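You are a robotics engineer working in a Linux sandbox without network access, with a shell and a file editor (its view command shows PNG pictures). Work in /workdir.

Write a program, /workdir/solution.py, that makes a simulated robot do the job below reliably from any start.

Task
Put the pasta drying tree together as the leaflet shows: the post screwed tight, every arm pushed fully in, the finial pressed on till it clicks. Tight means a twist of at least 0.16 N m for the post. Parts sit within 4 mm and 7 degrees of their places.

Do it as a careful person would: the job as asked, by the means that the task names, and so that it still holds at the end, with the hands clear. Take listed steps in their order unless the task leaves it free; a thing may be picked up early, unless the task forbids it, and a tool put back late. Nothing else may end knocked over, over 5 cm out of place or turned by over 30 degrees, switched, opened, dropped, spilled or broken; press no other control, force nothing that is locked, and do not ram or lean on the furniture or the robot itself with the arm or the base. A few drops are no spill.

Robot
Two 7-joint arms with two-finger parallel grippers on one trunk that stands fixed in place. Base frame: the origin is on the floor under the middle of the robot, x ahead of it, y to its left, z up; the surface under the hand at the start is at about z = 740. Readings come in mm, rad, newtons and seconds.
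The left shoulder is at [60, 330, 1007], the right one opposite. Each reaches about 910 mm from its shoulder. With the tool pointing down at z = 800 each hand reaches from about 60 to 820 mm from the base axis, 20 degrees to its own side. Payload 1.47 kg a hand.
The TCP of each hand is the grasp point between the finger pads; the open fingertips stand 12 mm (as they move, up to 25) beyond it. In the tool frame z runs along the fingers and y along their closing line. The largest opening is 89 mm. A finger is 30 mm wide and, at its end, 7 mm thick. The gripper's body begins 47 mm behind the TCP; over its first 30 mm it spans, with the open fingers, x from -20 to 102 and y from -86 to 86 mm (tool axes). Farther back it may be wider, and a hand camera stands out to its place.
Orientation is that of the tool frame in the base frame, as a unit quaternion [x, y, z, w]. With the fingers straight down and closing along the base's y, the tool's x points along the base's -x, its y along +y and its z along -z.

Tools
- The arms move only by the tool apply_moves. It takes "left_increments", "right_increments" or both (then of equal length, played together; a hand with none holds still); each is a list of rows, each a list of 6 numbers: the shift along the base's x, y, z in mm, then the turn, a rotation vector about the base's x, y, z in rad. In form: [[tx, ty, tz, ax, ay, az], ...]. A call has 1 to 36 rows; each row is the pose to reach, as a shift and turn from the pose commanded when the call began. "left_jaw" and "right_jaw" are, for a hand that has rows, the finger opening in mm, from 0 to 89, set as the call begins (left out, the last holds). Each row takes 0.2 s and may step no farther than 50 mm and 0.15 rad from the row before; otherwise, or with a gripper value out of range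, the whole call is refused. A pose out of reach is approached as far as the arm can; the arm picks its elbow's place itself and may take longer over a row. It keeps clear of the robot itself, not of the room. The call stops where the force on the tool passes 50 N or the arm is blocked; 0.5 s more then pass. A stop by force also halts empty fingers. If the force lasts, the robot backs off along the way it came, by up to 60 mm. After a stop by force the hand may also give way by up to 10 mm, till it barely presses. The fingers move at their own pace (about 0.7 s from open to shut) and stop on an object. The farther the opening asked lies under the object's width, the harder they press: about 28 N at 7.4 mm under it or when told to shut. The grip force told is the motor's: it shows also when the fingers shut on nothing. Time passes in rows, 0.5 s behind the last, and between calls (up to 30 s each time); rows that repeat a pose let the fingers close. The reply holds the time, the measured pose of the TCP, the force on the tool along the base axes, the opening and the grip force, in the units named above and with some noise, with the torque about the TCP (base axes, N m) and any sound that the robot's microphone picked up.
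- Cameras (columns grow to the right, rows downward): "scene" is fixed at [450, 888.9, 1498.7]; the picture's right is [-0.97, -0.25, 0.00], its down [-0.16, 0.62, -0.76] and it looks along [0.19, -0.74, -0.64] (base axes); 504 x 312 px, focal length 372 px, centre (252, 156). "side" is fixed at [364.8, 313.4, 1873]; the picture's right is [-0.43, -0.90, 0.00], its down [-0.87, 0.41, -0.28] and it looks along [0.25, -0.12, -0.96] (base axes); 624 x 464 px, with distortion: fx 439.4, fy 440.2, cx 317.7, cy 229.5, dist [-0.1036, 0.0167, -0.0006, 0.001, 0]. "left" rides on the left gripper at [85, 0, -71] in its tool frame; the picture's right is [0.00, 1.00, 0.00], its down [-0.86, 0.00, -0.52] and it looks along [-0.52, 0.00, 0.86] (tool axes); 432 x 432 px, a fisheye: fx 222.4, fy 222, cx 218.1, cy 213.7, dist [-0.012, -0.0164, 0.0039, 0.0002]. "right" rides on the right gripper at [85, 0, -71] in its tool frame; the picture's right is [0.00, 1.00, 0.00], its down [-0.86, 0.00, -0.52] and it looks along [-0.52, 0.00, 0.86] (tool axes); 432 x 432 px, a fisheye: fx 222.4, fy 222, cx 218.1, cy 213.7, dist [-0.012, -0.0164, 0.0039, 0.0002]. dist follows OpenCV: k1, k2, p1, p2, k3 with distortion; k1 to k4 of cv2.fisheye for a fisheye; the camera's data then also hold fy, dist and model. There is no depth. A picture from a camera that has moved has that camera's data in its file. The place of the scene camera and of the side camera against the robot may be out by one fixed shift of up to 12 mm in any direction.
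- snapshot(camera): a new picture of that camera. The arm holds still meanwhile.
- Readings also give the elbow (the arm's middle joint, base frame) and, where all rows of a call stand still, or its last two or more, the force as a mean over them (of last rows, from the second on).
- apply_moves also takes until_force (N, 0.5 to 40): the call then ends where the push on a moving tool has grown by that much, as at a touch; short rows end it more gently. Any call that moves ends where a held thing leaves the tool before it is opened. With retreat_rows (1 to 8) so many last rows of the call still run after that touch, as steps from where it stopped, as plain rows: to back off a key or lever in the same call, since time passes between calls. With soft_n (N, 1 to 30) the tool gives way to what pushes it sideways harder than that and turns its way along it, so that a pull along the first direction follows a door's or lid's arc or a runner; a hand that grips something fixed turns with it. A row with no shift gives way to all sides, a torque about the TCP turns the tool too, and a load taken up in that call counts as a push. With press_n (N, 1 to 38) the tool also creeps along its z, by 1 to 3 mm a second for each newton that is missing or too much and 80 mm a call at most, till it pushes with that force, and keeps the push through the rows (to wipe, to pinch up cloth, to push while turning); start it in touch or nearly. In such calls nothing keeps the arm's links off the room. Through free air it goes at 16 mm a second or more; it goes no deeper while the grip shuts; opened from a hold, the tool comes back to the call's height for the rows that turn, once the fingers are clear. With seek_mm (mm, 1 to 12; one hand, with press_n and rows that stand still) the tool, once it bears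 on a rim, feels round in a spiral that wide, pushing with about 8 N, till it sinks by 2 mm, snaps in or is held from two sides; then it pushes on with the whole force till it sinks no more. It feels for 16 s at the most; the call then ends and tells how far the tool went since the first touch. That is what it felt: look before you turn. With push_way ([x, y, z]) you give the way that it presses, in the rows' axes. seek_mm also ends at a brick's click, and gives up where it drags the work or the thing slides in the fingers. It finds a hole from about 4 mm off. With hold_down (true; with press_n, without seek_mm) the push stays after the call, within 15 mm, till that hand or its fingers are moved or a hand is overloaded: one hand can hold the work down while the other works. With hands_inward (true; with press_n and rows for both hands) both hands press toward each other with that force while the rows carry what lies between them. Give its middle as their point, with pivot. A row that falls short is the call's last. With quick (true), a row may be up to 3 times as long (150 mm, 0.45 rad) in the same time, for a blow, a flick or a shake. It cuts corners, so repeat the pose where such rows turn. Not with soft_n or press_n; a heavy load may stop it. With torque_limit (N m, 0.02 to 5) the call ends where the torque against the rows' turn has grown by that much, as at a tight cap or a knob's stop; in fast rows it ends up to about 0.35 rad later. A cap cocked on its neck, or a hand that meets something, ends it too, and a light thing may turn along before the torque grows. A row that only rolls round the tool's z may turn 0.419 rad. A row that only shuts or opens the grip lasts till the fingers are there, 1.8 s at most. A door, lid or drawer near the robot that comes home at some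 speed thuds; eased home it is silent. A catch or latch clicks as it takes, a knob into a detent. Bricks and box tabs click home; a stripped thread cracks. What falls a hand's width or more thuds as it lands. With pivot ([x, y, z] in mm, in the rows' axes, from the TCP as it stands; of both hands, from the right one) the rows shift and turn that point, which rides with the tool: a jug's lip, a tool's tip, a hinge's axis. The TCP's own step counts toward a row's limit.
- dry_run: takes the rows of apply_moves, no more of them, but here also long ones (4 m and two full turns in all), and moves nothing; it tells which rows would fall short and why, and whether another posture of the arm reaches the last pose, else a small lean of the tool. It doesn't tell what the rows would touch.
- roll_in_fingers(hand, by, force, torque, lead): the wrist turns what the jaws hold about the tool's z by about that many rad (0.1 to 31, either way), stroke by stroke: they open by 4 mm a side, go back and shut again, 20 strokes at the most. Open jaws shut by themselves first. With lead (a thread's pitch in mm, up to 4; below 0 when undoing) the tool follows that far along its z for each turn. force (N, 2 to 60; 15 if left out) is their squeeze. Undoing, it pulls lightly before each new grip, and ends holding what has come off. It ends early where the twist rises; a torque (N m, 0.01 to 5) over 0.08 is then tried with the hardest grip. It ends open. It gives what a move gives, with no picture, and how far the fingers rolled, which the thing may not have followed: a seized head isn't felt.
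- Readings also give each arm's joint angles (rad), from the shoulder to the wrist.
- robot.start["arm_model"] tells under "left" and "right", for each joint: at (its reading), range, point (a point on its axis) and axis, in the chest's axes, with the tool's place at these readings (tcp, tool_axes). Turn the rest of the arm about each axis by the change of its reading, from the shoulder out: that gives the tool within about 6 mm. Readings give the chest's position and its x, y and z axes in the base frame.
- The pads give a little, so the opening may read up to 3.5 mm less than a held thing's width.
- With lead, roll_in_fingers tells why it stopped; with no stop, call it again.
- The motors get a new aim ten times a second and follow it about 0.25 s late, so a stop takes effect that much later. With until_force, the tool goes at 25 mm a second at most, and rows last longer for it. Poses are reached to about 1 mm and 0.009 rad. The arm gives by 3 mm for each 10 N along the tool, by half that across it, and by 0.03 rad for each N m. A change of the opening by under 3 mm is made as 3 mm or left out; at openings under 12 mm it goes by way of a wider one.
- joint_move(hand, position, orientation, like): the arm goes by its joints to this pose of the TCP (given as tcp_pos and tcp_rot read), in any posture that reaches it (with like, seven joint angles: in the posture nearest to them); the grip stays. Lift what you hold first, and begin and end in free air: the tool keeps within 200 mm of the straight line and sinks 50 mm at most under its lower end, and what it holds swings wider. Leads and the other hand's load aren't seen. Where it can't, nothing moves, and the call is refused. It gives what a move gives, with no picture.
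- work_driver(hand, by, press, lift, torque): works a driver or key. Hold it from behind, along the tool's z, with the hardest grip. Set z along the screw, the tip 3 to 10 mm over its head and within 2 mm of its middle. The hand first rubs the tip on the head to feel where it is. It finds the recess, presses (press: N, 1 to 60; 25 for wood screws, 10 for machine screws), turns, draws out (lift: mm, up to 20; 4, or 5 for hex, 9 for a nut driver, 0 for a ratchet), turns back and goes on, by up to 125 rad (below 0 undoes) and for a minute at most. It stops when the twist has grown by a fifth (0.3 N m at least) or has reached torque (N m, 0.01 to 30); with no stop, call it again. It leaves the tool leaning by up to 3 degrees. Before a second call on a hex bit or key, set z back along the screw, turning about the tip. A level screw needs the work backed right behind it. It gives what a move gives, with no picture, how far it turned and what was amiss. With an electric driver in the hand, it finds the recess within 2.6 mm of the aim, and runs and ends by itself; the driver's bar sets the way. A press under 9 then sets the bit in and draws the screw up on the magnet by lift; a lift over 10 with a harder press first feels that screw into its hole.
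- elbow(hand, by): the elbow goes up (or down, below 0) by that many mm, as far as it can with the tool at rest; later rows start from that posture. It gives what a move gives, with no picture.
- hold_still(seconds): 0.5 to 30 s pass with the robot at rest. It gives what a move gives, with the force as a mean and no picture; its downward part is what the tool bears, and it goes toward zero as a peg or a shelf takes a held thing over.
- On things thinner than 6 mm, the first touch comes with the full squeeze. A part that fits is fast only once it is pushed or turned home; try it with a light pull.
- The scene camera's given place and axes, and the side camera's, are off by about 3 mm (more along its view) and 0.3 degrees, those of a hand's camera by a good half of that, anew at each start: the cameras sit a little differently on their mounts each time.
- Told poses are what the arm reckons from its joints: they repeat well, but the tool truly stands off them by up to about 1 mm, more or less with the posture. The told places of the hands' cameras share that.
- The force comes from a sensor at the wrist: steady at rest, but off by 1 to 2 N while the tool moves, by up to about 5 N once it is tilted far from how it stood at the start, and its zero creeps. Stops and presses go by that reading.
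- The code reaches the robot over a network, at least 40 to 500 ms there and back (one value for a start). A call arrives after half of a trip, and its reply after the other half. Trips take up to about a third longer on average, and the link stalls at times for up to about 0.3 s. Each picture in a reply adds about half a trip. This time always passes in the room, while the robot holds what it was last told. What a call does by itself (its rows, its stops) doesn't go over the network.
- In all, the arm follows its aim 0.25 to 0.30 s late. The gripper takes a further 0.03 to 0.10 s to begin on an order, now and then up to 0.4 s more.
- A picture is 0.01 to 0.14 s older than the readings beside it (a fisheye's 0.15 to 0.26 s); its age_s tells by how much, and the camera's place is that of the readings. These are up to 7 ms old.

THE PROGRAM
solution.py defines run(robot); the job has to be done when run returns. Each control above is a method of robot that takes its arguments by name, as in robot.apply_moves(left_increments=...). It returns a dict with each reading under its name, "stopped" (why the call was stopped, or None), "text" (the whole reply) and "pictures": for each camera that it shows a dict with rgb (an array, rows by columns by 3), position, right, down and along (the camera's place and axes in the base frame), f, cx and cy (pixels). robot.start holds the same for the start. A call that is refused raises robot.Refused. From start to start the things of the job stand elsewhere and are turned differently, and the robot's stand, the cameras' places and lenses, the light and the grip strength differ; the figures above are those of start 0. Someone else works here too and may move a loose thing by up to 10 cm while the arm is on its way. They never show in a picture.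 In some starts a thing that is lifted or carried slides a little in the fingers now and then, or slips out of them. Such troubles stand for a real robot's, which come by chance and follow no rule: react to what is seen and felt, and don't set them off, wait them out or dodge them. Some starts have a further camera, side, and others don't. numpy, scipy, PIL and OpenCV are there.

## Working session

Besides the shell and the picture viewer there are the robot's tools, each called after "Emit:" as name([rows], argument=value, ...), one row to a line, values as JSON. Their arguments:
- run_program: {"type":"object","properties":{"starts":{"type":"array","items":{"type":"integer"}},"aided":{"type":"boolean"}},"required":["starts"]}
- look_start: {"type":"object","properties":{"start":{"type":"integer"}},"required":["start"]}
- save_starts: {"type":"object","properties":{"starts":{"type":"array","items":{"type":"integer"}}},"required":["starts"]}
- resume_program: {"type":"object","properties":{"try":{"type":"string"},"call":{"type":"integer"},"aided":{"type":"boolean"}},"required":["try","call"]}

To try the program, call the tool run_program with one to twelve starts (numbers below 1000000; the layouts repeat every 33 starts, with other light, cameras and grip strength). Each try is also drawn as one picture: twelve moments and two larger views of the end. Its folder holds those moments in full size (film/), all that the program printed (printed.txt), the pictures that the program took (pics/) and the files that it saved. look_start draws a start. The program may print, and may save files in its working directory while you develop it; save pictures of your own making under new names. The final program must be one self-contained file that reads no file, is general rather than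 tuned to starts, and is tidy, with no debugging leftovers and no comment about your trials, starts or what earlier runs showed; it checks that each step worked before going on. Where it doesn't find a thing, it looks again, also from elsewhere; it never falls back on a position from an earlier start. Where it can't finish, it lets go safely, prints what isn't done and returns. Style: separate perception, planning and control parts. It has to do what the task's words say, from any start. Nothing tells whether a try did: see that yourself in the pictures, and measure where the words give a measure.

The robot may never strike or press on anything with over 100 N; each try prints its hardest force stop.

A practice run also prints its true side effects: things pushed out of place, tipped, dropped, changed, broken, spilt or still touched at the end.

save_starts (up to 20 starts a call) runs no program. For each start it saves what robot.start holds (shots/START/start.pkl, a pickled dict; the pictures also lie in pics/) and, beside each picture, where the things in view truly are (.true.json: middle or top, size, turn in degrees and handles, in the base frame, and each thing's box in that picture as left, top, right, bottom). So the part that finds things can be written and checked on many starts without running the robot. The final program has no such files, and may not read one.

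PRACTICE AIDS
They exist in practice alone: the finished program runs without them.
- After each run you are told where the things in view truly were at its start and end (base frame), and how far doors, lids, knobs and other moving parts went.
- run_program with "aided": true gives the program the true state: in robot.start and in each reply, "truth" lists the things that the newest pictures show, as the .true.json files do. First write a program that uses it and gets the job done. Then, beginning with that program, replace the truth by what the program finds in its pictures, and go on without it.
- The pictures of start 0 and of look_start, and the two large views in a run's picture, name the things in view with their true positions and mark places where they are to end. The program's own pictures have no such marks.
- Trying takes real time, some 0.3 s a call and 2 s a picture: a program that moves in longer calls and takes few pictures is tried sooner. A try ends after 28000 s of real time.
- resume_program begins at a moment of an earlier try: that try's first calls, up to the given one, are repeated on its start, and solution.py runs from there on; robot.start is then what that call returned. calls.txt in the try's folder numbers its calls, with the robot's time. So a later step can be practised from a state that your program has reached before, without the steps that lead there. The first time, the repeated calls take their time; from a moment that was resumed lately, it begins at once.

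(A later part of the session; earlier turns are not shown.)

```bash
cd /workdir && sed -n 420,610p src/b_perception.py; cat src/d_control.py
```

```text
class Eyes:
    """Takes pictures, and keeps what is known of the world true to them."""

    def __init__(self, robot, hands, world):
        self.robot, self.hands, self.world = robot, hands, world

    def hand_view(self, hand, picture=None):
        view = View(picture or hand.picture(), hand.rotation @ hand.mount_error)
        own = np.vstack([finger_balls(hand.opening), BODY_BALLS])
        view.hide_balls(np.vstack([place_balls(own, hand.rotation, hand.position), hand.other.balls()]))
        return view

    def fixed_view(self, camera):
        view = View(self.robot.snapshot(camera=camera)["pictures"][camera])
        view.hide_balls(np.vstack([hand.balls() for hand in self.hands]))
        return view

    def apart(self, views, part):
        """The views with the known parts hidden that would be taken for this one or stand before it."""
        for hand in self.hands:
            if hand.part:
                hand.part.pose = hand.held_pose
        others = [other for other in self.world.parts("loose", "fitted", "held") if other is not part]

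        def in_the_way(view, other):
            return (part.pose is None or other.shape.colour == part.shape.colour
                    or length(other.middle - view.position) < length(part.middle - view.position))

        return [view.without([cloud for other in others if in_the_way(view, other)
                              for cloud in other.shape.clouds(other.pose)]) for view in views]

    def learn_room(self):
        """From the lookouts: how the hands' cameras sit, and where the table and the leaflet are."""
        start, views = self.robot.start, []
        for hand in self.hands:
            picture = hand.picture()
            shots = [(picture, hand.rotation, hand.position, hand.opening)]
            if hand.side in start["pictures"]:
                shots.append((start["pictures"][hand.side],
                              Rotation.from_quat(start[hand.side + "_tcp_rot"]).as_matrix(),
                              np.array(start[hand.side + "_tcp_pos"]), start[hand.side + "_gripper_width"]))
            error, share = find_mount_error(shots)
            if share > 0.5:
                hand.mount_error = error
            views.append(self.hand_view(hand, picture))
        self.world.front, self.world.wall, self.world.slope = find_table_edges(views)
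        self.world.leaflet = find_leaflet(views)
        return views

    def score(self, views, part):
        return match(self.apart(views, part), part.shape, part.middle[None], part.pose.axis[None])[0]

    def confirm(self, views):
        """Forget the places of parts that are no longer there."""
        world = self.world
        for part in world.parts("loose"):
            if self.score(views, part) < 0.45:
                part.pose = None
        if world.base.pose is None:
            for part in world.parts("fitted"):
                part.pose = None

    def search(self, views):
        """Look for the parts whose places are not known; tells whether all are known then."""
        world = self.world
        spots = grid((250, 1200), (-640, 641), 5.0).reshape(-1, 2)
        spots = spots[world.inside_table(spots) > 0]
        if world.leaflet is not None:
            edge, heading = world.leaflet
            local = (spots - edge[:2]) @ turn(heading * UP)[:2, :2]
            spots = spots[(local[:, 0] < 0) | (np.abs(local[:, 1]) > LEAFLET_WIDTH / 2 + 40)]
        for shape, ways in RESTING.items():
            lost = [part for part in world.kit if part.shape is shape and part.pose is None and part.state == "loose"]
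            if lost:
                bare = self.apart(views, lost[0])
                found = [(score - 0.2 * (rank > 0), rank, pose)
                         for rank, way in enumerate(ways if any(part.astray for part in lost) else ways[:1])
                         for score, pose in find_parts(bare, shape, spots, *way, len(lost)) if score > 1.15]
                for _, rank, pose in sorted(found, key=lambda item: -item[0]):
                    if lost and self.is_vacant(shape, pose):
                        part = lost.pop()
                        part.astray = rank > 0
                        self.note(part, pose)
        return all(part.pose is not None for part in world.kit)

    def is_vacant(self, shape, pose):
        middle = pose.point(shape.length / 2)
        ball = np.append(middle, min(shape.radius, 12))
        return all(solid.gap(ball) > -4 and (other.shape is not shape or length((other.middle - middle)[:2]) > 15)
                   for other in self.world.parts("loose", "fitted") for solid in other.solids(0))

    def note(self, part, pose):
        world = self.world
        part.pose = pose
        if part is world.base:
            world.place_tree(pose.foot)
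        elif part.shape is DOWEL and not part.astray:
            world.slots = [slot for slot in world.slots
                           if length(slot.point(DOWEL.length / 2) - part.middle) > 20] + [pose]

    def find_near(self, view, part, radius):
        """Measure a loose part at or around its last place; tells whether it was found."""
        views, shape = self.apart([view], part), part.shape
        ways = [part.pose] + ([part.pose.reversed(shape.length)] if shape is not DOWEL and not part.pose.upright else [])
        pose, share = max((fit_resting(views, shape, pose) for pose in ways), key=lambda fit: fit[1])
        if share < 0.7:
            spots = part.middle[:2] + grid((-radius, radius + 1), (-radius, radius + 1), 5.0).reshape(-1, 2)
            found = find_parts(views, shape, spots, part.middle[2], not part.pose.upright)
            if not found or found[0][0] < 1.1:
                return False
            pose = found[0][1]
            if shape is DOWEL and pose.axis @ part.pose.axis < 0:
                pose = pose.reversed(shape.length)
        self.note(part, pose)
        return True

    def follow(self, hand, part, view=None):
        """Measure a loose part from close by, and see whether others in view have been moved."""
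        view = view or self.hand_view(hand)
        if not self.find_near(view, part, 20):
            raise Setback(f"the {part.shape.name} is not where it was")
        for other in self.world.parts("loose"):
            if other is not part and other.shape is not DOWEL and length(other.middle - view.position) < 420:
                if self.is_gone(view, other):
                    self.find_near(view, other, 120)

    def is_gone(self, view, part):
        """Whether a part's place is in sight and does not show its colour."""
        points = part.pose.point(np.linspace(0.1, 0.9, 12) * part.shape.length)
        colour, seen = self.apart([view], part)[0].read(part.shape.colour, view.project(points))
        return seen.sum() > 3 and colour[seen].mean() < 0.5

    def measure_held(self, hand, view, slide=2.0, pitch=0.01):
        """Measure how a part sits between the pads, given how far it may have slid and pitched."""
        part, (x, y, z) = hand.part, hand.rotation.T
        axis = hand.held_pose.axis
        ways = freedom([slide * axis, 0.4 * y, (0.3 if part.shape is DOWEL else slide) * np.cross(axis, y)],
                       [pitch * y, 0.005 * x, 0.005 * z])
        pose, share = fit_part(self.apart([view], part), part.shape, hand.held_pose, ways, hand.position)
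        if share < 0.5:
            raise Setback(f"the {part.shape.name} is not seen as it should sit in the fingers")
        hand.in_hand = pose.seen_from(hand.rotation, hand.position)

    def measure_head(self, view, ways):
        """Measure where the fitted head stands."""
        head = self.world.head
        pose, share = fit_part(self.apart([view], head), HEAD, head.pose, freedom(ways))
        if share < 0.5:
            raise Setback("the head is not where it was")
        self.world.place_tree(pose.foot)

    def measure_holes(self, view):
        """Find which way the holes of the bare head face; tells whether that was clear."""
        heading, margin = find_hole_pattern(self.apart([view], self.world.head)[0], self.world.head.pose)
        if margin > 0.4:
            self.world.turn_head(heading)
        return margin > 0.4

    def measure_hole(self, view, hole):
        """Measure which way a hole faces."""
        world = self.world
        heading, _, share = fit_hole(self.apart([view], world.head)[0], world.head.pose, hole,
                                     world.hole_heading + HOLE_ANGLES[hole])
        if share < 0.5:
            if not world.fitted_arms():
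                world.turn_head(None)
            raise Setback("the next hole is not where it should be")
        world.turn_head(heading - HOLE_ANGLES[hole])

    def measure_arms(self, views):
        """Find which way the fitted arms point."""
        heading, scores = find_arm_pattern(views, self.world)
        if scores.mean() > 0.3:
            self.world.turn_head(heading)

    def protrusion(self, view, arm):
        """How far a fitted arm stands out more than it should, or None if it is not there."""
        across = np.cross(UP, arm.pose.axis)
        drooping = Pose(arm.pose.foot, unit(arm.pose.axis - ARM_DROOP * UP))
        pose, share = fit_part(self.apart([view], arm), DOWEL, drooping,
                               freedom([8 * arm.pose.axis, 0.5 * across], [0.04 * UP]), arm.pose.foot)
        if share > 0.4:
            return (pose.foot - arm.pose.foot) @ arm.pose.axis
        return None if self.is_gone(view, arm) else 0.0


# =============================================================================
# Control
# =============================================================================

class Hand:
    """Moves one arm, and keeps track of what its gripper holds."""

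    def __init__(self, robot, side, readings):
        self.robot, self.side, self.readings = robot, side, readings
        self.arm = Arm(robot.start, side)
        self.other = None
        self.mount_error = np.zeros(3)
        self.width = None           # of what the jaws are shut on
        self.part = None            # that it carries
        self.in_hand = None         # that part's pose in the tool frame
        self.way_out = []           # tool poses that lead back to free air, the nearest last
        self.stays = False          # whether it has to stay put while the other hand works
        self.clicked = False
        rotation = pointing(0.0, CAMERA_TILT)
        position = np.array([390, 0.88 * self.arm.shoulder[1], TABLE + 510]) - rotation @ CAMERA_IN_TOOL
        self.lookout = self.arm.postures(rotation[None], position[None])[0][0, 0]

    def reading(self, name):
        return np.array(self.readings[f"{self.side}_{name}"], float)

    position = property(lambda self: self.reading("tcp_pos"))
    rotation = property(lambda self: Rotation.from_quat(self.reading("tcp_rot")).as_matrix())
    joints = property(lambda self: self.reading("joint angles"))
    opening = property(lambda self: float(np.clip(self.reading("gripper_width"), 0, 89)))
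    force = property(lambda self: self.reading("contact_force"))
    torque = property(lambda self: self.reading("ft_torque"))
    parked = property(lambda self: np.abs(self.joints - self.lookout).max() < 0.25)
    held_pose = property(lambda self: self.in_hand.moved(self.rotation, self.position))

    def tool_balls(self):
        balls = hand_balls(self.opening)
        return np.vstack([balls, part_balls(self.part.shape, self.in_hand)]) if self.part else balls

    def balls(self, joints=None):
        return self.arm.balls((self.joints if joints is None else joints)[None], self.tool_balls())[0]

    def call(self, control, **arguments):
        try:
            reply = getattr(self.robot, control)(**arguments)
        except self.robot.Refused as refusal:
            raise Setback(f"the {self.side} arm refused: {refusal}") from refusal
        self.readings.update(reply)
        self.clicked |= any(sound in str(reply.get("heard")) for sound in ("snap", "click"))
        if self.part and self.opening < self.width - 4.5:
            part, self.part = self.part, None
            part.lose()
            raise Setback(f"the {part.shape.name} slipped out of the fingers")
        return reply

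    def picture(self):
        return self.call("snapshot", camera=self.side)["pictures"][self.side]

    def run(self, rows, jaw=None, **options):
        arguments = {f"{self.side}_increments": np.asarray(rows, float).tolist(), **options}
        if jaw is not None:
            arguments[f"{self.side}_jaw"] = float(jaw)
        return self.call("apply_moves", **arguments)

    def move(self, rotation, position, pace=0.7):
        """Go straight to a pose, starting and ending gently."""
        step = np.append(position - self.position, turn_vector(rotation @ self.rotation.T))
        count = int(np.clip(np.ceil(1.5 * max(length(step[:3]) / 48, length(step[3:]) / 0.145) / pace), 1, 35))
        share = np.append(np.arange(1, count + 1) / count, 1)
        reply = self.run(np.outer(share ** 2 * (3 - 2 * share), step))
        if reply["stopped"] or length(position - self.position) > 12:
            raise Setback(f"the {self.side} hand was held up ({reply['stopped'] or 'out of reach'})")

    def advance(self, rotation, position):
        """Move, and remember the way back."""
        self.way_out.append((self.rotation, self.position))
        self.move(rotation, position)

    def settle(self, rotation, position, point=np.zeros(3)):
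        """Go to a pose, closely enough for this point of the tool."""
        for _ in range(3):
            if length(position - self.position + (rotation - self.rotation) @ point) < 0.4:
                break
            self.move(rotation, position)

    def shift(self, vector):
        self.run([np.append(vector, np.zeros(3))])

    def feel(self, vector, force, last=0.0):
        """Move until a touch, slowly over the last stretch; tells whether it touched."""
        distance = length(vector)
        brisk = max(distance - last, 0)
        stops = np.append(np.linspace(0, brisk, min(int(np.ceil(brisk / 5)), 24) + 1)[1:],
                          np.linspace(brisk, distance, min(int(np.ceil(distance - brisk)), 11) + 1)[1:])
        rows = np.outer(np.append(stops, distance), np.append(unit(vector), np.zeros(3)))
        return bool(self.run(rows, until_force=force)["stopped"])

    def press(self, way, force, **options):
        return self.run(np.zeros((5, 6)), press_n=force, push_way=list(map(float, way)), **options)

    def roll(self, angle, step=0.4, **options):
        """Turn about the vertical through the TCP, with the tool pointing straight down."""
        count = int(np.clip(np.ceil(abs(angle) / step), 1, 35))
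        rows = np.outer(np.append(np.arange(1, count + 1), count) * angle / count, np.append(np.zeros(3), UP))
        return self.run(rows, **options) if abs(angle) > 0.005 else None

    def roll_room(self, direction):
        """How far the wrist can still roll counterclockwise (1) or clockwise (-1), seen from above."""
        wrist = self.joints[6]
        room = wrist - self.arm.low[6] if direction * self.arm.roll_sign > 0 else self.arm.high[6] - wrist
        return max(room - 0.12, 0.0)

    def set_jaw(self, opening):
        for _ in range(3):
            if abs(self.opening - opening) >= 4:
                self.run(np.zeros((1, 6)), opening)

    def grip(self, width, name):
        """Shut the jaws on a thing this wide."""
        self.width = width
        self.run(np.zeros((1, 6)), 0)
        for _ in range(3):
            if self.opening > width + 1.5:
                self.run(np.zeros((1, 6)))
        if not width - 4 < self.opening < width + 2.5:
            raise Setback(f"the {self.side} hand did not get hold of the {name}")

    def release(self):
        width, self.width, self.part = self.width, None, None
        if width is not None:
            self.set_jaw(min(max(width, self.opening) + 18, 89))

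    def withdraw(self):
        """Let go of anything that it does not carry, and go back to free air the way it came."""
        self.stays = False
        if not self.part:
            self.release()
        while self.way_out:
            self.move(*self.way_out.pop())

    def go_by_joints(self, joints):
        rotation, position = (value[0] for value in self.arm.forward(joints[None])[:2])
        reply = self.call("joint_move", hand=self.side, position=position.tolist(), like=joints.tolist(),
                          orientation=Rotation.from_matrix(rotation).as_quat().tolist())
        if reply["stopped"]:
            raise Setback(f"the {self.side} arm was held up ({reply['stopped']})")
```

```bash
cd /workdir && cat src/c_planning.py
```

```text
# =============================================================================
# Planning
# =============================================================================

ALL_ROUND = np.radians(np.arange(0, 360, 15.0))
STAGE, HOVER, GOAL = 0, 2, 5        # places on a way down
HOLDER_HEIGHT = HEAD_TOP + 4        # of the TCP of a hand that holds the head by its top


class Arm:
    """One arm's kinematics, for many postures at once."""

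    def __init__(self, start, side):
        model = start["arm_model"][side]
        chest, origin = np.array(start["chest axes"], float).T, np.array(start["chest position"], float)
        self.zero = np.array(model["at"], float)
        self.low, self.high = np.array(model["range"], float).T + [[0.15], [-0.15]]
        self.low[3] = 0.62                                  # short of a straight elbow
        self.points = np.array(model["point"]) @ chest.T + origin
        self.axes = unit(np.array(model["axis"]) @ chest.T)
        self.tcp = chest @ model["tcp"] + origin
        self.tool = Rotation.from_matrix(chest @ np.array(model["tool_axes"]).T).as_matrix()
        self.shoulder = self.points[1]
        self.roll_sign = np.sign(self.axes[6] @ self.tool[:, 2])

    def forward(self, joints):
        """Tool rotations and positions, and the joints' points and axes."""
        change = joints - self.zero
        rotation, shift = np.tile(np.eye(3), (len(joints), 1, 1)), np.zeros((len(joints), 3))
        points, axes = [], []
        for point, axis, angle in zip(self.points, self.axes, change.T[:, :, None, None]):
            points.append(rotation @ point + shift)
            axes.append(rotation @ axis)
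            skew = np.cross(np.eye(3), axis)
            rotation = rotation @ (np.eye(3) + np.sin(angle) * skew + (1 - np.cos(angle)) * (skew @ skew))
            shift = points[-1] - rotation @ point
        return rotation @ self.tool, rotation @ self.tcp + shift, np.stack(points, 1), np.stack(axes, 1)

    def solve(self, joints, rotations, positions, steps):
        """Follow tool poses with the least joint motion, as the robot does; also tells which got there."""
        for _ in range(steps):
            rotation, position, points, axes = self.forward(joints)
            error = np.hstack([(positions - position) / 300, turn_vector(rotations @ rotation.swapaxes(1, 2))])
            reached = length(error) < 0.005
            if reached.all():
                break
            slopes = np.concatenate([np.cross(axes, position[:, None] - points) / 300, axes], 2)
            change = (slopes @ np.linalg.solve(slopes.swapaxes(1, 2) @ slopes + 2e-3 * np.eye(6),
                                               error[..., None]))[..., 0]
            joints = joints + change / np.maximum(1, np.abs(change).max(1, keepdims=True) / 0.45)
        return joints, reached

    def strain(self, joints):
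        """How awkward postures are; infinite beyond the joints' ranges."""
        room = np.minimum(joints - self.low, self.high - joints)
        cost = 1.5 * (ramp(room, 0.4, 0) ** 2).sum(1) + np.abs(joints) @ (0.05, 0, 0.25, 0, 0.15, 0, 0)
        return np.where(room.min(1) > 0, cost, np.inf)

    def postures(self, rotations, positions):
        """For each tool pose, a few elbow-up postures that take it, and whether they do."""
        bearing = heading_of(positions - 200 * rotations[..., 2] - self.shoulder) * self.axes[0, 2]
        seeds = np.array([(-0.6 * swing, 0.3, swing, 1.5, 0, 1.2, 0) for swing in (0, -0.7, 0.7)])
        joints = (seeds + np.multiply.outer(bearing, np.eye(7)[0])[:, None]).reshape(-1, 7)
        rotations, positions = np.repeat(rotations, 3, 0), np.repeat(positions, 3, 0)
        local = self.forward(joints)[0].swapaxes(1, 2) @ rotations
        joints[:, 6] += self.roll_sign * np.arctan2(local[:, 1, 0] - local[:, 0, 1], local[:, 0, 0] + local[:, 1, 1])
        joints, reached = self.solve(joints, rotations, positions, 16)
        joints[:, ::2] = wrap(joints[:, ::2])
        return joints.reshape(-1, 3, 7), reached.reshape(-1, 3)

    def balls(self, joints, tool_balls):
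        """Balls in the base frame that cover the links, the hand and what it holds."""
        rotation, position, points, axes = self.forward(joints)
        shoulder, upper, elbow, wrist, flange = (points[:, index] for index in (1, 2, 3, 4, 6))
        forearm = axes[:, 4] * np.sign(((wrist - elbow) * axes[:, 4]).sum(1, keepdims=True))
        centres = [shoulder + part * (upper - shoulder) for part in (0, 0.3, 0.55, 0.8)] + [elbow]
        centres += [wrist - back * forearm for back in (280, 210, 140, 70, 0)]
        centres += [flange - back * rotation[..., 2] for back in (97, 48)]
        radii = np.tile([105.0, 90, 62, 70, 115, 70, 55, 60, 85, 85, 60, 45], (len(joints), 1))
        return np.concatenate([np.dstack([np.stack(centres, 1), radii]),
                               place_balls(tool_balls, rotation, position)], 1)


class Space:
    """What an arm must keep clear of. It may come close to the parts in near, and touch those in without."""

    def __init__(self, world, other_arm, near=(), without=()):
        self.other_arm = other_arm
        self.close = [Solid((TABLE - 500) * UP, np.eye(3), (3000, 3000, 500), 1)] + world.rests()
        self.wary = world.furniture()
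        for part in world.parts("loose", "fitted"):
            if part in without:
                continue
            if part in near or (part.shape is DOWEL and part.state == "loose"):
                self.close += part.solids(1 if part in near else 2.5)
            else:
                self.wary += part.solids(5)

    def gaps(self, balls):
        """The least gap of each set of balls to anything, and to the things to be wary of."""
        flat = balls.reshape(-1, 4)
        to_arm = (cdist(flat[:, :3], self.other_arm[:, :3]) - self.other_arm[:, 3]).min(1) - flat[:, 3] - 12
        wary = np.minimum(self.least_gap(self.wary, flat), to_arm).reshape(balls.shape[:-1]).min(-1)
        return np.minimum(wary, self.least_gap(self.close, flat).reshape(balls.shape[:-1]).min(-1)), wary

    @staticmethod
    def least_gap(solids, balls, far=60.0):
        least = np.full(len(balls), far)
        for solid in solids:
            near = length(balls[:, :3] - solid.centre) - balls[:, 3] < length(solid.half) + solid.room + far
            least[near] = np.minimum(least[near], solid.gap(balls[near]))
        return least


@dataclass(frozen=True, eq=False)
class Path:
    """Tool positions to go through at one rotation, and the postures at the first and the last of them."""
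    cost: float
    index: int
    rotation: np.ndarray
    positions: np.ndarray
    first: np.ndarray
    last: np.ndarray


def choose_path(hand, space, tool_balls, rotations, tracks, costs):
    """The best of many tracks, each with its rotation and cost, that is in reach and clear; or None."""
    arm = hand.arm
    wrists = tracks - 247 * rotations[:, None, :, 2]
    index = np.flatnonzero((length(wrists - arm.shoulder).max(1) < 715) & np.isfinite(costs))
    if len(index):
        gaps, berths = space.gaps(place_balls(tool_balls, rotations[index, None], tracks[index]))
        clear = gaps.min(1) > 0
        index, costs = index[clear], (costs[index] + ramp(berths.min(1), 30, 0))[clear]
    if not len(index):
        return None
    first, reached = arm.postures(rotations[index], tracks[index, 0])
    index, costs = (np.repeat(values, 3)[reached.ravel()] for values in (index, costs))
    first = joints = first[reached]
    strain = np.zeros(len(first))
    for step in range(tracks.shape[1]):
        if len(index):
            joints, reached = arm.solve(joints, rotations[index], tracks[index, step], 10)
            gaps, berths = space.gaps(arm.balls(joints, tool_balls[:0]))
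            strain = np.maximum(strain, arm.strain(joints) + ramp(berths, 40, 0))
            keep = reached & (gaps > 0) & np.isfinite(strain)
            index, costs, first, joints, strain = (a[keep] for a in (index, costs, first, joints, strain))
    if not len(index):
        return None
    costs = costs + strain + 0.06 * np.abs(first - hand.joints).sum(1)
    best = costs.argmin()
    return Path(costs[best], index[best], rotations[index[best]], tracks[index[best]], first[best], joints[best])


def plan_travel(arm, start, goal, space, tool_balls, floor, home, rng):
    """Postures that lead from one posture to another in straight, clear joint moves, or None.

    The hand stays over the floor height, or over the lower of its two ends.
    """
    ends = np.array([start, goal])
    end_balls = arm.balls(ends, tool_balls)
    end_gaps = space.gaps(end_balls)[0]
    floor = min(floor, (end_balls[..., 2] - end_balls[..., 3]).min()) - 20

    def clear(a, b):
        joints = np.linspace(a, b, int(np.abs(b - a) @ (40, 40, 30, 30, 20, 20, 8)) + 3)
        balls = arm.balls(joints, tool_balls)
        needed = np.minimum(25, (end_gaps - 3 + 50 * cdist(joints, ends)).min(1))
        return (space.gaps(balls)[0] > needed).all() and (balls[..., 2] - balls[..., 3]).min() > floor

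    if clear(start, goal):
        return split_travel(arm, [start, goal])
    blends = start + np.multiply.outer(np.linspace(0, 1, 5), goal - start)
    rotations, positions = arm.forward(blends)[:2]
    inward = unit((arm.shoulder - positions) * (1, 1, 0))
    nodes = [ends, [home], blends[rng.integers(5, size=30)] + rng.normal(0, 0.35, (30, 7))]
    for up, back in ((70, 0), (60, 70), (160, 60), (160, 170), (280, 150)):
        joints, reached = arm.solve(blends, rotations, positions + up * UP + back * inward, 12)
        nodes.append(joints[reached])
    nodes = np.vstack(nodes)
    usable = (space.gaps(arm.balls(nodes, tool_balls))[0] > 20) & np.isfinite(arm.strain(nodes))
    nodes = np.vstack([ends, nodes[2:][usable[2:]]])
    costs = cdist(nodes, nodes, "chebyshev") + 0.3 * cdist(nodes, nodes) + 0.5
    queue, reached = [(0.0, 0.0, [0])], set()
    while queue:
        _, cost, route = heapq.heappop(queue)
        if route[-1] in reached or (len(route) > 1 and not clear(*nodes[route[-2:]])):
            continue
        if route[-1] == 1:
            return split_travel(arm, nodes[route])
        reached.add(route[-1])
        for node in set(range(len(nodes))) - reached:
            so_far = cost + costs[route[-1], node]
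            heapq.heappush(queue, (so_far + costs[node, 1] * (node != 1), so_far, route + [node]))
    return None


def split_travel(arm, postures):
    """The same joint path in pieces that each keep near a straight line, as a joint move must."""
    pieces = []
    for a, b in zip(postures[:-1], postures[1:]):
        track = arm.forward(np.linspace(a, b, 15))[1]
        stray = length(track - np.linspace(track[0], track[-1], 15)).max()
        if stray > 130 or track[:, 2].min() < track[[0, -1], 2].min() - 30:
            pieces += split_travel(arm, [a, (a + b) / 2, b])
        else:
            pieces.append(b)
    return pieces


@dataclass(frozen=True)
class Hold:
    """A way to take a part between the pads."""
    along: float        # where on its axis
    width: float        # how thick it is there
    opening: float      # of the jaws on the way in
    tilt: float         # of the hand, in degrees
    drop: float         # how far the pads' lowest corner is under that place
    sense: int = 0      # of a lying part: whether the camera is toward its top (1) or its foot (-1)
    skew: float = 0.0   # of the jaws against a lying part, which turns as they shut
    cost: float = 0.0

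    def pad_point(self):
        """The point of the tool that goes onto the part's axis."""
        sine, cosine = abs(np.sin(np.radians(self.tilt))), np.cos(np.radians(self.tilt))
        inward = min(FINGER_WIDTH / 2, self.drop / (2 * sine + 1e-9))
        return np.array([np.sign(self.tilt) * (inward - FINGER_WIDTH / 2), 0,
                         fingertip(self.width) - (self.drop - inward * sine) / cosine])

    def in_hand(self):
        """The part's pose in the tool frame, once it is held."""
        rotation = pointing(0.0, np.radians(self.tilt))
        axis = rotation.T @ (self.sense * X if self.sense else UP)
        return Pose(self.pad_point() - self.along * axis, axis)

    def centred(self, pose):
        """A part's pose in the tool frame after the jaws have shut on it."""
        axis = unit(pose.axis * (1, 0, 1))
        return Pose(pose.point(self.along) * (1, 0, 1) - self.along * axis, axis)

    def tool_poses(self, pose):
        """The rotations and positions of the tool that give this hold, and what each costs."""
        if self.sense:
            rolls = np.radians([0, -8, 8, -16, 16, -24, 24])
            plain = pointing(heading_of(self.sense * pose.axis), np.radians(self.tilt))
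            rotations = turn(self.skew * UP) @ turn(np.outer(rolls, pose.axis)) @ plain
            costs = 3 * np.abs(rolls)
        else:
            rotations = pointing(ALL_ROUND, np.radians(self.tilt))
            costs = np.zeros(len(rotations))
        return rotations, pose.point(self.along) - rotations @ self.pad_point(), costs + self.cost


def holds_for(part, purpose):
    """Ways to take a part as it stands or lies, cheapest first: to "fit" it or only to "shift" it."""
    shape, holds = part.shape, []
    if shape is BASE:
        holds = [Hold(36, 8, 30, tilt, 7.5, cost=abs(tilt) / 30) for tilt in (0, 12, 24, -15)]
    elif shape is DOWEL and purpose == "fit":
        holds = [Hold(80 - 26 * sense, 12, 28, tilt, drop, sense, cost=abs(tilt - 45) / 20 + (11 - drop) / 4)
                 for tilt in (45, 35, 55) for drop in (11, 8) for sense in (1, -1)]
    elif shape is DOWEL:
        drop = 9 if part.middle[2] > REST_HEIGHT - 4 > part.middle[2] - 8 else 3.5
        holds = [Hold(80 + off, 12, 28, tilt, drop, sense, cost=abs(tilt) / 15 + abs(off) / 30)
                 for tilt in (0, 10, -10, 25) for off in (0, -25, 25, -68, 68) for sense in (1, -1)]
    elif part.pose.upright:
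        along, width = {POST: (102, 42), HEAD: (144, 42), FINIAL: (20, 32)}[shape]
        drop = 14 if shape is HEAD else 11
        holds = [Hold(along, width, width + 24, tilt, drop, cost=abs(tilt - 5) / 45)
                 for tilt in (0, 15, -15, 30, 45, -35, 58)]
    else:
        along, width = {POST: (55, 36), HEAD: (95, 42), FINIAL: (20, 32)}[shape]
        drops = (11,) if shape is FINIAL else (15, 10)
        if purpose == "fit":
            holds = [Hold(along, width, width + 26, tilt, drop, -int(np.sign(tilt)),
                          cost=abs(tilt - 45) / 60 + (drops[0] - drop) / 8)
                     for tilt in (45, 32, 58, -22) for drop in drops]
        else:
            holds = [Hold(along, width, 86 if skew else width + 26, tilt, drop, sense, skew,
                          cost=tilt / 60 + (drops[0] - drop) / 8 + 2 * abs(skew))
                     for tilt in (0, 25, 45, 60) for drop in drops for sense in (1, -1)
                     for skew in (0, -0.3, 0.3, -0.55, 0.55)]
    return sorted(holds, key=lambda hold: hold.cost)


def way_back(rotations):
    """The direction in which a hand leaves a grasp: in the plane of its pads, between up and backward."""
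    closing = rotations[..., 1]
    return unit(unit(UP - closing * closing[..., 2:]) - rotations[..., 2])


def tool_pose(in_hand, pose, closing):
    """The tool's rotation and position that give a held part this pose, its jaws along closing."""
    rotation = frame(pose.axis, closing) @ frame(in_hand.axis, Y).T
    return rotation, pose.foot - rotation @ in_hand.foot


def tip_first(shape, in_hand):
    """An arm is the same at both ends; call the end that stands out before the fingers its foot."""
    return in_hand.reversed(shape.length) if shape is DOWEL and in_hand.axis[0] > 0 else in_hand


def way_down(positions, backs, stage, hover):
    """Tracks down to tool positions along these directions, from a stage by way of a hover height."""
    stage = max(stage, hover)
    rises = np.array([stage, (stage + hover) / 2, hover, 0.6 * hover, 0.25 * hover, 0])
    return positions[:, None] + rises[:, None] * (backs / backs[..., 2:])[..., None, :]


def plan_site(world, shoulders):
    """Where the base should stand so that both hands reach over it, and the parts in its way there."""
    start = world.base.pose.foot[:2]
    sites = np.vstack([start, grid((380, 680), (-220, 221), 10.0).reshape(-1, 2)])
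    reach = cdist(sites, shoulders[:, :2]).max(1)
    overhang = np.maximum(BASE.radius + 5 - world.inside_table(sites), 0)
    shift = length(sites - start)
    costs = ((np.maximum(reach - 585, 0) / 22) ** 2 + overhang / 6 + 2 * ramp(sites[:, 0], 470, 400)
             + 1.2 * (shift > 0) + shift / 400 + 100 * (reach > 636) + 100 * (overhang > 45))
    track = start + np.linspace(0, 1, 16)[:, None, None] * (sites - start)
    discs = np.concatenate([track, np.broadcast_to((TABLE + 15, BASE.radius), track.shape)], -1)

    def gaps(solids):
        return np.min([solid.gap(discs) for solid in solids], 0)

    def hits(solids):
        gap = gaps(solids)
        return gap.min(0) < np.minimum(10, gap[0] - 1)

    arms = [solid for arm in world.arms if arm.state == "loose" for solid in arm.solids(0)]
    costs += 100 * hits(world.furniture() + world.rests() + arms)
    if arms:
        costs += 2 * ramp(gaps(arms)[-1], 70, 0)
    blocked = {part: hits(part.solids(0)) for part in world.parts("loose") if part.shape in (POST, HEAD, FINIAL)}
    if world.finial in blocked:
        blocked[world.finial] |= length(sites - world.finial.middle[:2]) < 150
    best = np.argmin(costs + 2.5 * sum(blocked.values()))
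    return at_height(sites[best], TABLE), [part for part in blocked if blocked[part][best]], costs[best] < 100


def free_spots(world, part, shoulder, keep_clear, count=14):
    """Places on the table where a part can be put down and taken up again, and what each costs."""
    spots = grid((300, 800), (-440, 441), 20.0).reshape(-1, 2)
    size = part.shape.length / 2 if RESTING[part.shape][0][1] else part.shape.radius
    balls = np.column_stack([spots, np.full(len(spots), TABLE + 15), np.full(len(spots), size)])
    solids = world.furniture() + world.rests() + [
        solid for other in world.parts("loose", "fitted") if other is not part for solid in other.solids(0)]
    gaps = np.min([solid.gap(balls) for solid in solids] + [world.inside_table(spots) - size - 10], 0)
    gaps = np.minimum(gaps, (cdist(spots, keep_clear[:, :2]) - keep_clear[:, 2]).min(1) - size + 20)
    costs = (length(spots - part.middle[:2]) / 500 + 1.5 * ramp(gaps, 70, 20)
             + 3 * ramp(length(spots - shoulder[:2]), 560, 760) + 100 * (gaps < 20))
    chosen = []
    for index in np.argsort(costs):
        if costs[index] < 100 and len(chosen) < count and all(length(spots[index] - spots[chosen]) > 35):
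            chosen.append(index)
    return spots[chosen], costs[chosen]


@dataclass(frozen=True, eq=False)
class Grasp:
    cost: float
    hand: object
    part: Part
    hold: Hold
    path: Path


@dataclass(frozen=True, eq=False)
class Station:
    """How the hands share the fitting of arms: one holds the head, the other comes from this heading."""
    cost: float
    holder: object
    holder_path: Path
    heading: float


class Planner:
    """Chooses hands, holds and ways. A hand that need not stay where it is counts as parked."""

    def __init__(self, world):
        self.world = world
        self.tries = Counter()
        self.rng = np.random.default_rng(0)

    def space(self, hand, near=(), without=()):
        other = hand.other
        return Space(self.world, other.balls(None if other.stays else other.lookout), near, without)

    def floor(self):
        """The height over which a hand passes anything loose, wherever that has been put."""
        return TABLE + (185 if self.world.head.state == "loose" else 75)

    def travel(self, hand, joints):
        space = Space(self.world, hand.other.balls())
        for _ in range(4):
            if route := plan_travel(hand.arm, hand.joints, joints, space, hand.tool_balls(), self.floor(),
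                                    hand.lookout, self.rng):
                return route
        return None

    def way_to_view(self, hand, spot):
        """To where the hand's camera is at this spot and looks down."""
        rotations = pointing(ALL_ROUND, CAMERA_TILT)
        return choose_path(hand, self.space(hand), hand.tool_balls(), rotations,
                           (spot - rotations @ CAMERA_IN_TOOL)[:, None], np.zeros(len(rotations)))

    def way_to_take(self, hand, part, hold, drag=None, only=None):
        rotations, positions, costs = hold.tool_poses(part.pose)
        if only is not None:
            costs = np.where(np.arange(len(costs)) == only, costs, np.inf)
        stage = 80 if part.shape is HEAD else self.floor() - part.pose.point(hold.along)[2] + hold.drop
        tracks = way_down(positions, way_back(rotations), stage, 58 if part.shape is HEAD else 50)
        if drag is not None:
            tracks = np.hstack([tracks, positions[:, None] + np.outer((0.33, 0.67, 1), drag), tracks[:, :1] + drag])
        return choose_path(hand, self.space(hand, [part]), hand_balls(hold.opening), rotations, tracks, costs)

    def way_to_set(self, hand, shape, in_hand, pose, depth=0.0):
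        """Down with a held part to this pose, over a pin that long, and away from it with open jaws."""
        rotations, positions = tool_pose(in_hand, pose, level(ALL_ROUND) @ pose.rotation.T)
        usable = rotations[:, 2, 2] < -0.05
        top = pose.point(shape.length)[2] + (0 if pose.upright else shape.radius)
        backs = np.where(usable[:, None], way_back(rotations), UP)
        tracks = np.hstack([way_down(positions, UP, self.floor() - pose.foot[2], depth + 28),
                            way_down(positions, backs, 0, top - positions[0, 2] + 45)[:, HOVER + 1:1:-1]])
        return choose_path(hand, self.space(hand, self.world.tree()), hand_balls(2 * shape.radius + 18),
                           rotations, tracks, np.where(usable, 2 * np.abs(rotations[:, 2, 1]), np.inf))

    def way_from_above(self, hand, height, headings):
        """Straight down over the tree, the camera toward one of these headings."""
        tracks = way_down(np.tile(self.world.on_axis(height), (len(headings), 1)), UP, self.floor() + 23 - height, 42)
        return choose_path(hand, self.space(hand, self.world.tree()), hand_balls(62), pointing(headings, 0.0),
                           tracks, np.zeros(len(headings)))

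    def way_to_brace(self, hand):
        """Down with shut fingers to just over the base's rim, where that is over the table."""
        tilts = np.radians([45, 55, 65])
        rotations = np.concatenate([pointing(ALL_ROUND + np.pi, tilt) for tilt in tilts])
        spots = np.tile(self.world.on_axis(BASE_TOP + 4) + 80 * level(ALL_ROUND), (len(tilts), 1))
        positions = spots - rotations @ (-FINGER_WIDTH / 2, 0, fingertip(0))
        costs = np.where(self.world.inside_table(spots) > 10, 0.0, np.inf)
        return choose_path(hand, self.space(hand, [self.world.base]), hand_balls(0), rotations,
                           way_down(positions, way_back(rotations), 70, 30), costs)

    def way_to_hole(self, hand, in_hand, hole, heading, holder_balls):
        """In with an arm from outside the circle of the others; then up, and aside to look at it."""
        outward, across = level(heading), level(heading + np.pi / 2)
        rotation, position = tool_pose(in_hand, self.world.arm_pose(hole, heading), across)
        leave = 35 * way_back(rotation)
        tracks = position + np.array([np.vstack([np.outer((205, 150, 100, 60, 30, 0), outward), leave,
                                                 leave + 15 * UP + 65 * outward + aside * across])
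                                      for aside in (-80, 80)])
        space = Space(self.world, holder_balls, self.world.tree(), self.world.fitted_arms())
        return choose_path(hand, space, hand_balls(30), np.array([rotation] * 2), tracks, np.zeros(2))

    def station(self, hand, in_hand, holes):
        """The best way for this hand to fit arms to these holes while the other holds the head, or None."""
        holder, stations = hand.other, []
        toward = heading_of(hand.arm.shoulder - self.world.on_axis(0))
        for heading in toward + np.radians(np.arange(-75, 76, 15)):
            held = self.way_from_above(holder, HOLDER_HEIGHT, np.array([heading + np.pi]))
            if held:
                balls = holder.arm.balls(held.last[None], hand_balls(62))[0]
                paths = [self.way_to_hole(hand, in_hand, hole, heading, balls) for hole in (holes[0], holes[-1])]
                if all(paths):
                    stations.append(Station(held.cost + max(path.cost for path in paths), holder, held, heading))
        return min(stations, key=lambda station: station.cost, default=None)

    def grasp(self, part, purpose, hands, onward=None, drag=None):
        """The cheapest grasp of a part from which onward(hand, in_hand) finds a way too, or None."""
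        best = None
        for hold, hand in itertools.product(holds_for(part, purpose), hands):
            if best and best.cost < hold.cost + 1:
                break
            path = self.way_to_take(hand, part, hold, drag)
            further = path and (onward(hand, tip_first(part.shape, hold.in_hand())) if onward else path)
            if further:
                across = ramp(part.middle[1] * np.sign(hand.arm.shoulder[1]), 50, -250)
                cost = path.cost + (further.cost if onward else 0) + 2 * across + 0.7 * self.tries[hand, part, hold]
                if (best is None or cost < best.cost) and self.leads_out(hand, part, hold, path):
                    best = Grasp(cost, hand, part, hold, path)
        return best

    def leads_out(self, hand, part, hold, path):
        """Whether the arm gets from the start of this path to its lookout with the part in the hand."""
        balls = hand_balls(hold.opening)
        if part.shape is not BASE:
            balls = np.vstack([balls, part_balls(part.shape, hold.in_hand())])
        space = self.space(hand, without=[part])
        return (space.gaps(hand.arm.balls(path.first[None], balls))[0] > 5
                and plan_travel(hand.arm, path.first, hand.lookout, space, balls, self.floor(), hand.lookout, self.rng))

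    def resting_places(self, part, hands, keep_clear):
        """Poses in which a part can be put down and from which it can be taken for fitting, best first."""
        world, shape = self.world, part.shape
        if shape is DOWEL:
            taken = [arm.middle for arm in world.parts("loose") if arm.shape is DOWEL]
            poses = [(0, slot) for slot in world.slots
                     if all(length(slot.point(DOWEL.length / 2) - middle) > 20 for middle in taken)]
        else:
            poses, (height, lying) = [], RESTING[shape][0]
            for hand in hands:
                for spot, cost in zip(*free_spots(world, part, hand.arm.shoulder, keep_clear)):
                    homeward = heading_of(hand.arm.shoulder[:2] - spot)
                    for swing in (0, -0.7, 0.7, -1.3, 1.3) if lying else (0,):
                        axis = level(homeward + swing) if lying else UP
                        poses.append((cost + 0.3 * abs(swing), Pose(at_height(spot, height) - shape.length / 2 * axis, axis)))
        for _, pose in sorted(poses, key=lambda item: item[0]):
            trial = Part(shape, pose)
            if any(self.way_to_take(hand, trial, hold) for hold in holds_for(trial, "fit") for hand in hands):
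                yield pose

    def way_to_rest(self, hand, shape, in_hand, places):
        """The first of these places to which a held part can be brought, and the way there; or None."""
        for place in places:
            for pose in (place, place.reversed(shape.length)) if shape is DOWEL else (place,):
                if path := self.way_to_set(hand, shape, in_hand, pose):
                    return pose, path
        return None
```

```bash
cd /workdir && sed -n 1,300p src/e_task.py
```

```text
# =============================================================================
# The job
# =============================================================================

TIGHT, TIGHTENING = 0.22, 0.27      # N m: the least twist to accept, and the twist to go for
VIEWPOINTS = np.array([(600, 430, 1150), (600, -430, 1150), (650, 120, 1230), (650, -120, 1230),
                       (330, 60, 1230), (330, 500, 1100), (330, -500, 1100)], float)
NO_DISCS = np.array([(0.0, 0.0, 0.0)])


class Job:
    """The leaflet's steps in their order: post, head, arms from low to high, finial."""

    def __init__(self, robot):
        readings = dict(robot.start)
        self.robot, self.world = robot, World()
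        self.hands = left, right = [Hand(robot, side, readings) for side in SIDES]
        left.other, right.other = right, left
        self.eyes = Eyes(robot, self.hands, self.world)
        self.planner = Planner(self.world)
        self.room_known = self.tight = False
        self.to_turn = 0.0          # what the post still has to be turned, at the most
        self.station = None

    # ---- the order of work --------------------------------------------------

    def steps_left(self):
        world = self.world
        steps = [("the post is not on the base", self.stand_post, world.post.state == "fitted"),
                 ("the post is not screwed tight", self.screw_post, self.tight),
                 ("the head is not on the post", self.fit_head, world.head.state == "fitted"),
                 (f"only {len(world.fitted_arms())} of {len(world.arms)} arms are in", self.fit_arm,
                  len(world.fitted_arms()) == len(world.arms)),
                 ("the finial is not pressed on", self.fit_finial, world.finial.state == "fitted")]
        return [(lack, step) for lack, step, done in steps if not done]

    def work(self):
        in_a_row = in_all = 0
        while self.steps_left() and in_a_row < 8 and in_all < 30:
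            try:
                if in_a_row or not self.room_known:
                    self.take_stock(put_down=in_a_row % 2 == 0)
                self.steps_left()[0][1]()
                in_a_row = 0
            except Setback as setback:
                print(f"Setback: {setback}.")
                in_a_row, in_all = in_a_row + 1, in_all + 1

    def finish(self):
        """Leave nothing in the hands, take them away, and say how far the job got."""
        for action, _, hand in itertools.product((self.put_down, self.park), range(2), self.hands):
            try:
                action(hand)
            except Setback as setback:
                print(f"While clearing up: {setback}.")
        lacks = [lack for lack, _ in self.steps_left()]
        print("Not done: " + "; ".join(lacks) + "." if lacks else "The tree is put together.")

    # ---- getting about and looking ------------------------------------------

    def travel(self, hand, joints):
        hand.withdraw()
        if not hand.other.stays and joints is not hand.lookout:
            self.park(hand.other)
        route = self.planner.travel(hand, joints)
        if route is None:
            raise Setback(f"the {hand.side} arm has no clear way")
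        for posture in route:
            hand.go_by_joints(posture)

    def park(self, hand):
        hand.withdraw()
        if not hand.parked:
            self.travel(hand, hand.lookout)

    def go_to(self, hand, path, what):
        """Bring a hand to where a path begins."""
        if path is None:
            raise Setback(f"the {hand.side} hand has no way to {what}")
        self.travel(hand, path.first)

    def take_stock(self, put_down):
        """Take both hands back and see where everything is, from more places if need be."""
        self.station = None
        for hand in self.hands:
            hand.withdraw()
        for hand in sorted(self.hands, key=lambda hand: self.planner.travel(hand, hand.lookout) is None):
            self.park(hand)
        if self.room_known:
            views = [self.eyes.hand_view(hand) for hand in self.hands]
        else:
            views, self.room_known = self.eyes.learn_room(), True
        self.eyes.confirm(views)
        if not any(self.eyes.search(views) for views in itertools.chain([views], self.further_views())):
            for part in self.world.kit:
                part.astray |= part.pose is None
        if self.world.fitted_arms() and self.world.base.pose is not None:
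            self.eyes.measure_arms(views)
        for hand in self.hands if put_down else ():
            self.put_down(hand)

    def further_views(self):
        for camera in ("scene", "side"):
            if camera in self.robot.start["pictures"]:
                yield [self.eyes.fixed_view(camera)]
        for spot in VIEWPOINTS:
            hand = min(self.hands, key=lambda hand: length(hand.arm.shoulder - spot))
            if path := self.planner.way_to_view(hand, spot):
                self.travel(hand, path.first)
                yield [self.eyes.hand_view(hand)]

    @staticmethod
    def require(*parts):
        for part in parts:
            if part.pose is None:
                raise Setback(f"the {part.shape.name} cannot be found")

    # ---- handling parts -----------------------------------------------------

    def close_on(self, grasp, drag=None):
        """Come down on a loose part, measuring it on the way, and shut the jaws on it."""
        hand, part, hold, path = grasp.hand, grasp.part, grasp.hold, grasp.path
        self.planner.tries[hand, part, hold] += 1
        self.travel(hand, path.first)
        hand.set_jaw(hold.opening)
        for place in (STAGE, HOVER) if length(path.positions[HOVER] - hand.position) > 35 else (HOVER,):
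            if place == HOVER:
                hand.advance(path.rotation, path.positions[HOVER])
            self.eyes.follow(hand, part)
            path = self.planner.way_to_take(hand, part, hold, drag, only=path.index)
            if path is None or length(turn_vector(path.rotation @ hand.rotation.T)) > 0.4:
                raise Setback(f"the {part.shape.name} has to be taken in another way")
        hand.settle(path.rotation, path.positions[HOVER])
        hand.way_out.append((hand.rotation, hand.position))
        if hand.feel(path.positions[GOAL] - hand.position, 5):
            raise Setback(f"the fingers touched something on their way to the {part.shape.name}")
        hand.settle(path.rotation, path.positions[GOAL])
        hand.grip(hold.width, part.shape.name)

    def take(self, grasp):
        hand, part = grasp.hand, grasp.part
        self.close_on(grasp)
        hand.in_hand = tip_first(part.shape, grasp.hold.centred(part.pose.seen_from(hand.rotation, hand.position)))
        hand.part, part.state, part.astray = part, "held", False
        hand.way_out[1:] = [(hand.rotation, hand.position + 18 * UP)]
        hand.withdraw()

    def leave(self, hand, pose, state, path):
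        """Open the jaws and go away from a part that has been put in its place."""
        hand.part.pose, hand.part.state = pose, state
        hand.way_out = [(hand.rotation, hand.position + path.positions[-1] - path.positions[GOAL])]
        hand.release()
        hand.withdraw()

    def put_down(self, hand, places=None):
        """Put what the hand carries in a free place."""
        if not hand.part:
            return
        part = hand.part
        places = places or itertools.islice(self.planner.resting_places(part, self.hands, self.tree_disc()), 25)
        pose, path = self.planner.way_to_rest(hand, part.shape, hand.in_hand, places) or (None, None)
        self.go_to(hand, path, f"a free place for the {part.shape.name}")
        hand.advance(path.rotation, path.positions[HOVER])
        hand.feel(path.positions[GOAL] - 6 * UP - hand.position, 3, last=11)
        self.leave(hand, pose, "loose", path)

    def tree_disc(self):
        base = self.world.base.pose
        return NO_DISCS if base is None else np.array([at_height(base.foot, BASE.radius + 70)])

    def shift(self, part, keep_clear):
        """Move a loose part out of these discs (x, y, radius), to where it can be taken for fitting."""
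        planner = self.planner
        places = list(itertools.islice(planner.resting_places(part, self.hands, keep_clear), 12))

        def onward(hand, in_hand):
            return (planner.way_to_rest(hand, part.shape, in_hand, places) or (None, None))[1]

        grasp = planner.grasp(part, "shift", [hand for hand in self.hands if not hand.part], onward)
        if grasp is None:
            raise Setback(f"the {part.shape.name} is out of reach")
        self.take(grasp)
        self.put_down(grasp.hand, places)

    def fetch(self, part, onward):
        """Get a part into a hand, held so that onward(hand, in_hand) finds a way; returns the hand."""
        self.require(part)
        for hand in self.hands:
            if hand.part is part and onward(hand, hand.in_hand):
                return hand
            self.put_down(hand)
        grasp = self.planner.grasp(part, "fit", self.hands, onward)
        if grasp is None:
            self.shift(part, self.tree_disc())
            grasp = self.planner.grasp(part, "fit", self.hands, onward)
        if grasp is None:
            raise Setback(f"the {part.shape.name} cannot be brought to its place")
        self.take(grasp)
        return grasp.hand

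    @staticmethod
    def push_in(hand, seat, depth, force):
        """Slide the held part along its axis into a seat this deep; returns how far short it stops."""
        rotation, position = tool_pose(hand.in_hand, seat, hand.rotation[:, 1])
        hand.settle(rotation, position + (depth + 4) * seat.axis, hand.in_hand.foot)
        if depth < 12:
            hand.feel(-(depth + 7) * seat.axis, force, last=depth + 7)
        elif not hand.feel(-9 * seat.axis, force, last=9):
            hand.feel(-(depth - 1) * seat.axis, force, last=8)
        return (hand.held_pose.foot - seat.foot) @ seat.axis

    def stack(self, part, height, depth):
        """Lower a part over a pin this long on the tree's axis; returns the hand and its path."""
        world, eyes = self.world, self.eyes

        def way(hand, in_hand):
            return self.planner.way_to_set(hand, part.shape, in_hand, Pose(world.on_axis(height), UP), depth)

        self.require(world.base)
        hand = self.fetch(part, way)
        path = way(hand, hand.in_hand)
        self.go_to(hand, path, "the top of the tree")
        eyes.follow(hand, world.base)
        hand.way_out = [(hand.rotation, hand.position)]
        for _ in range(3):
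            above = Pose(world.on_axis(height + depth + 28), UP)
            hand.move(*tool_pose(hand.in_hand, above, hand.rotation[:, 1]))
            view = eyes.hand_view(hand)
            eyes.measure_held(hand, view)
            if part is world.finial:
                eyes.measure_head(view, [3 * X, 3 * Y])
            else:
                eyes.follow(hand, world.base, view)
            if self.push_in(hand, Pose(world.on_axis(height), UP), depth, 4) < depth / 2:
                return hand, path
            if part is not world.finial:
                hand.press(-UP, 8, seek_mm=6)
                if hand.held_pose.foot[2] - height < depth / 2:
                    world.place_tree(hand.held_pose.foot)
                    return hand, path
            hand.shift(8 * UP)
        raise Setback(f"the {part.shape.name} does not go onto its pin")

    # ---- the base and the post ----------------------------------------------

    def place_base(self):
        """Slide the base by its stud to where both hands reach over it."""
        world = self.world
        for _ in range(5):
            self.require(world.base)
            site, blockers, usable = plan_site(world, np.array([hand.arm.shoulder for hand in self.hands]))
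            drag = site - world.base.pose.foot
            if not usable:
                raise Setback("there is no place for the base that both hands reach")
            if length(drag) < 1:
                return
            for hand in self.hands:
                self.put_down(hand)
            if blockers:
                track = np.linspace(world.base.pose.foot, site, 8)
                self.shift(blockers[0], np.array([at_height(spot, BASE.radius + 50) for spot in track]))
                continue
            grasp = self.planner.grasp(world.base, "shift", self.hands, drag=drag)
            if grasp is None:
                raise Setback("the base is out of reach")
            hand = grasp.hand
            self.close_on(grasp, drag)
            start, drag = hand.position, site - world.base.pose.foot
            try:
                hand.move(hand.rotation, start + drag, pace=0.3)
            finally:
                moved = hand.position - start
                hand.way_out = [(rotation, position + moved) for rotation, position in hand.way_out[:1]]
                world.place_tree(world.base.pose.foot + moved)
            hand.withdraw()
            self.eyes.follow(hand, world.base)
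        raise Setback("the base does not come to a good place")

    def stand_post(self):
        world = self.world
        self.place_base()
        hand, path = self.stack(world.post, BASE_TOP + THREAD_LENGTH, STUD_LENGTH - THREAD_LENGTH)
        self.leave(hand, Pose(world.on_axis(BASE_TOP + THREAD_LENGTH), UP), "fitted", path)
        self.to_turn = 2 * np.pi * (THREAD_TURNS + 0.3)

    def screw_post(self):
        """Run the post down its thread, then tighten it while the other hand holds the base down."""
        world = self.world
        self.require(world.base)
        ways = {hand: self.planner.way_from_above(hand, SHOULDER + 10, ALL_ROUND) for hand in self.hands}
        hand = min(ways, key=lambda hand: ways[hand].cost if ways[hand] else np.inf)
        self.go_to(hand, ways[hand], "the top of the post")
        hand.set_jaw(62)
        self.eyes.follow(hand, world.base)
        rotation = pointing(heading_of(hand.rotation[:, 0]), 0.0)
        hand.settle(rotation, world.on_axis(hand.position[2]))
        hand.way_out = [(hand.rotation, hand.position)]
        try:
            if hand.feel(world.on_axis(SHOULDER + 10) - hand.position, 5):
                raise Setback("the fingers touched something on their way to the post")
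```

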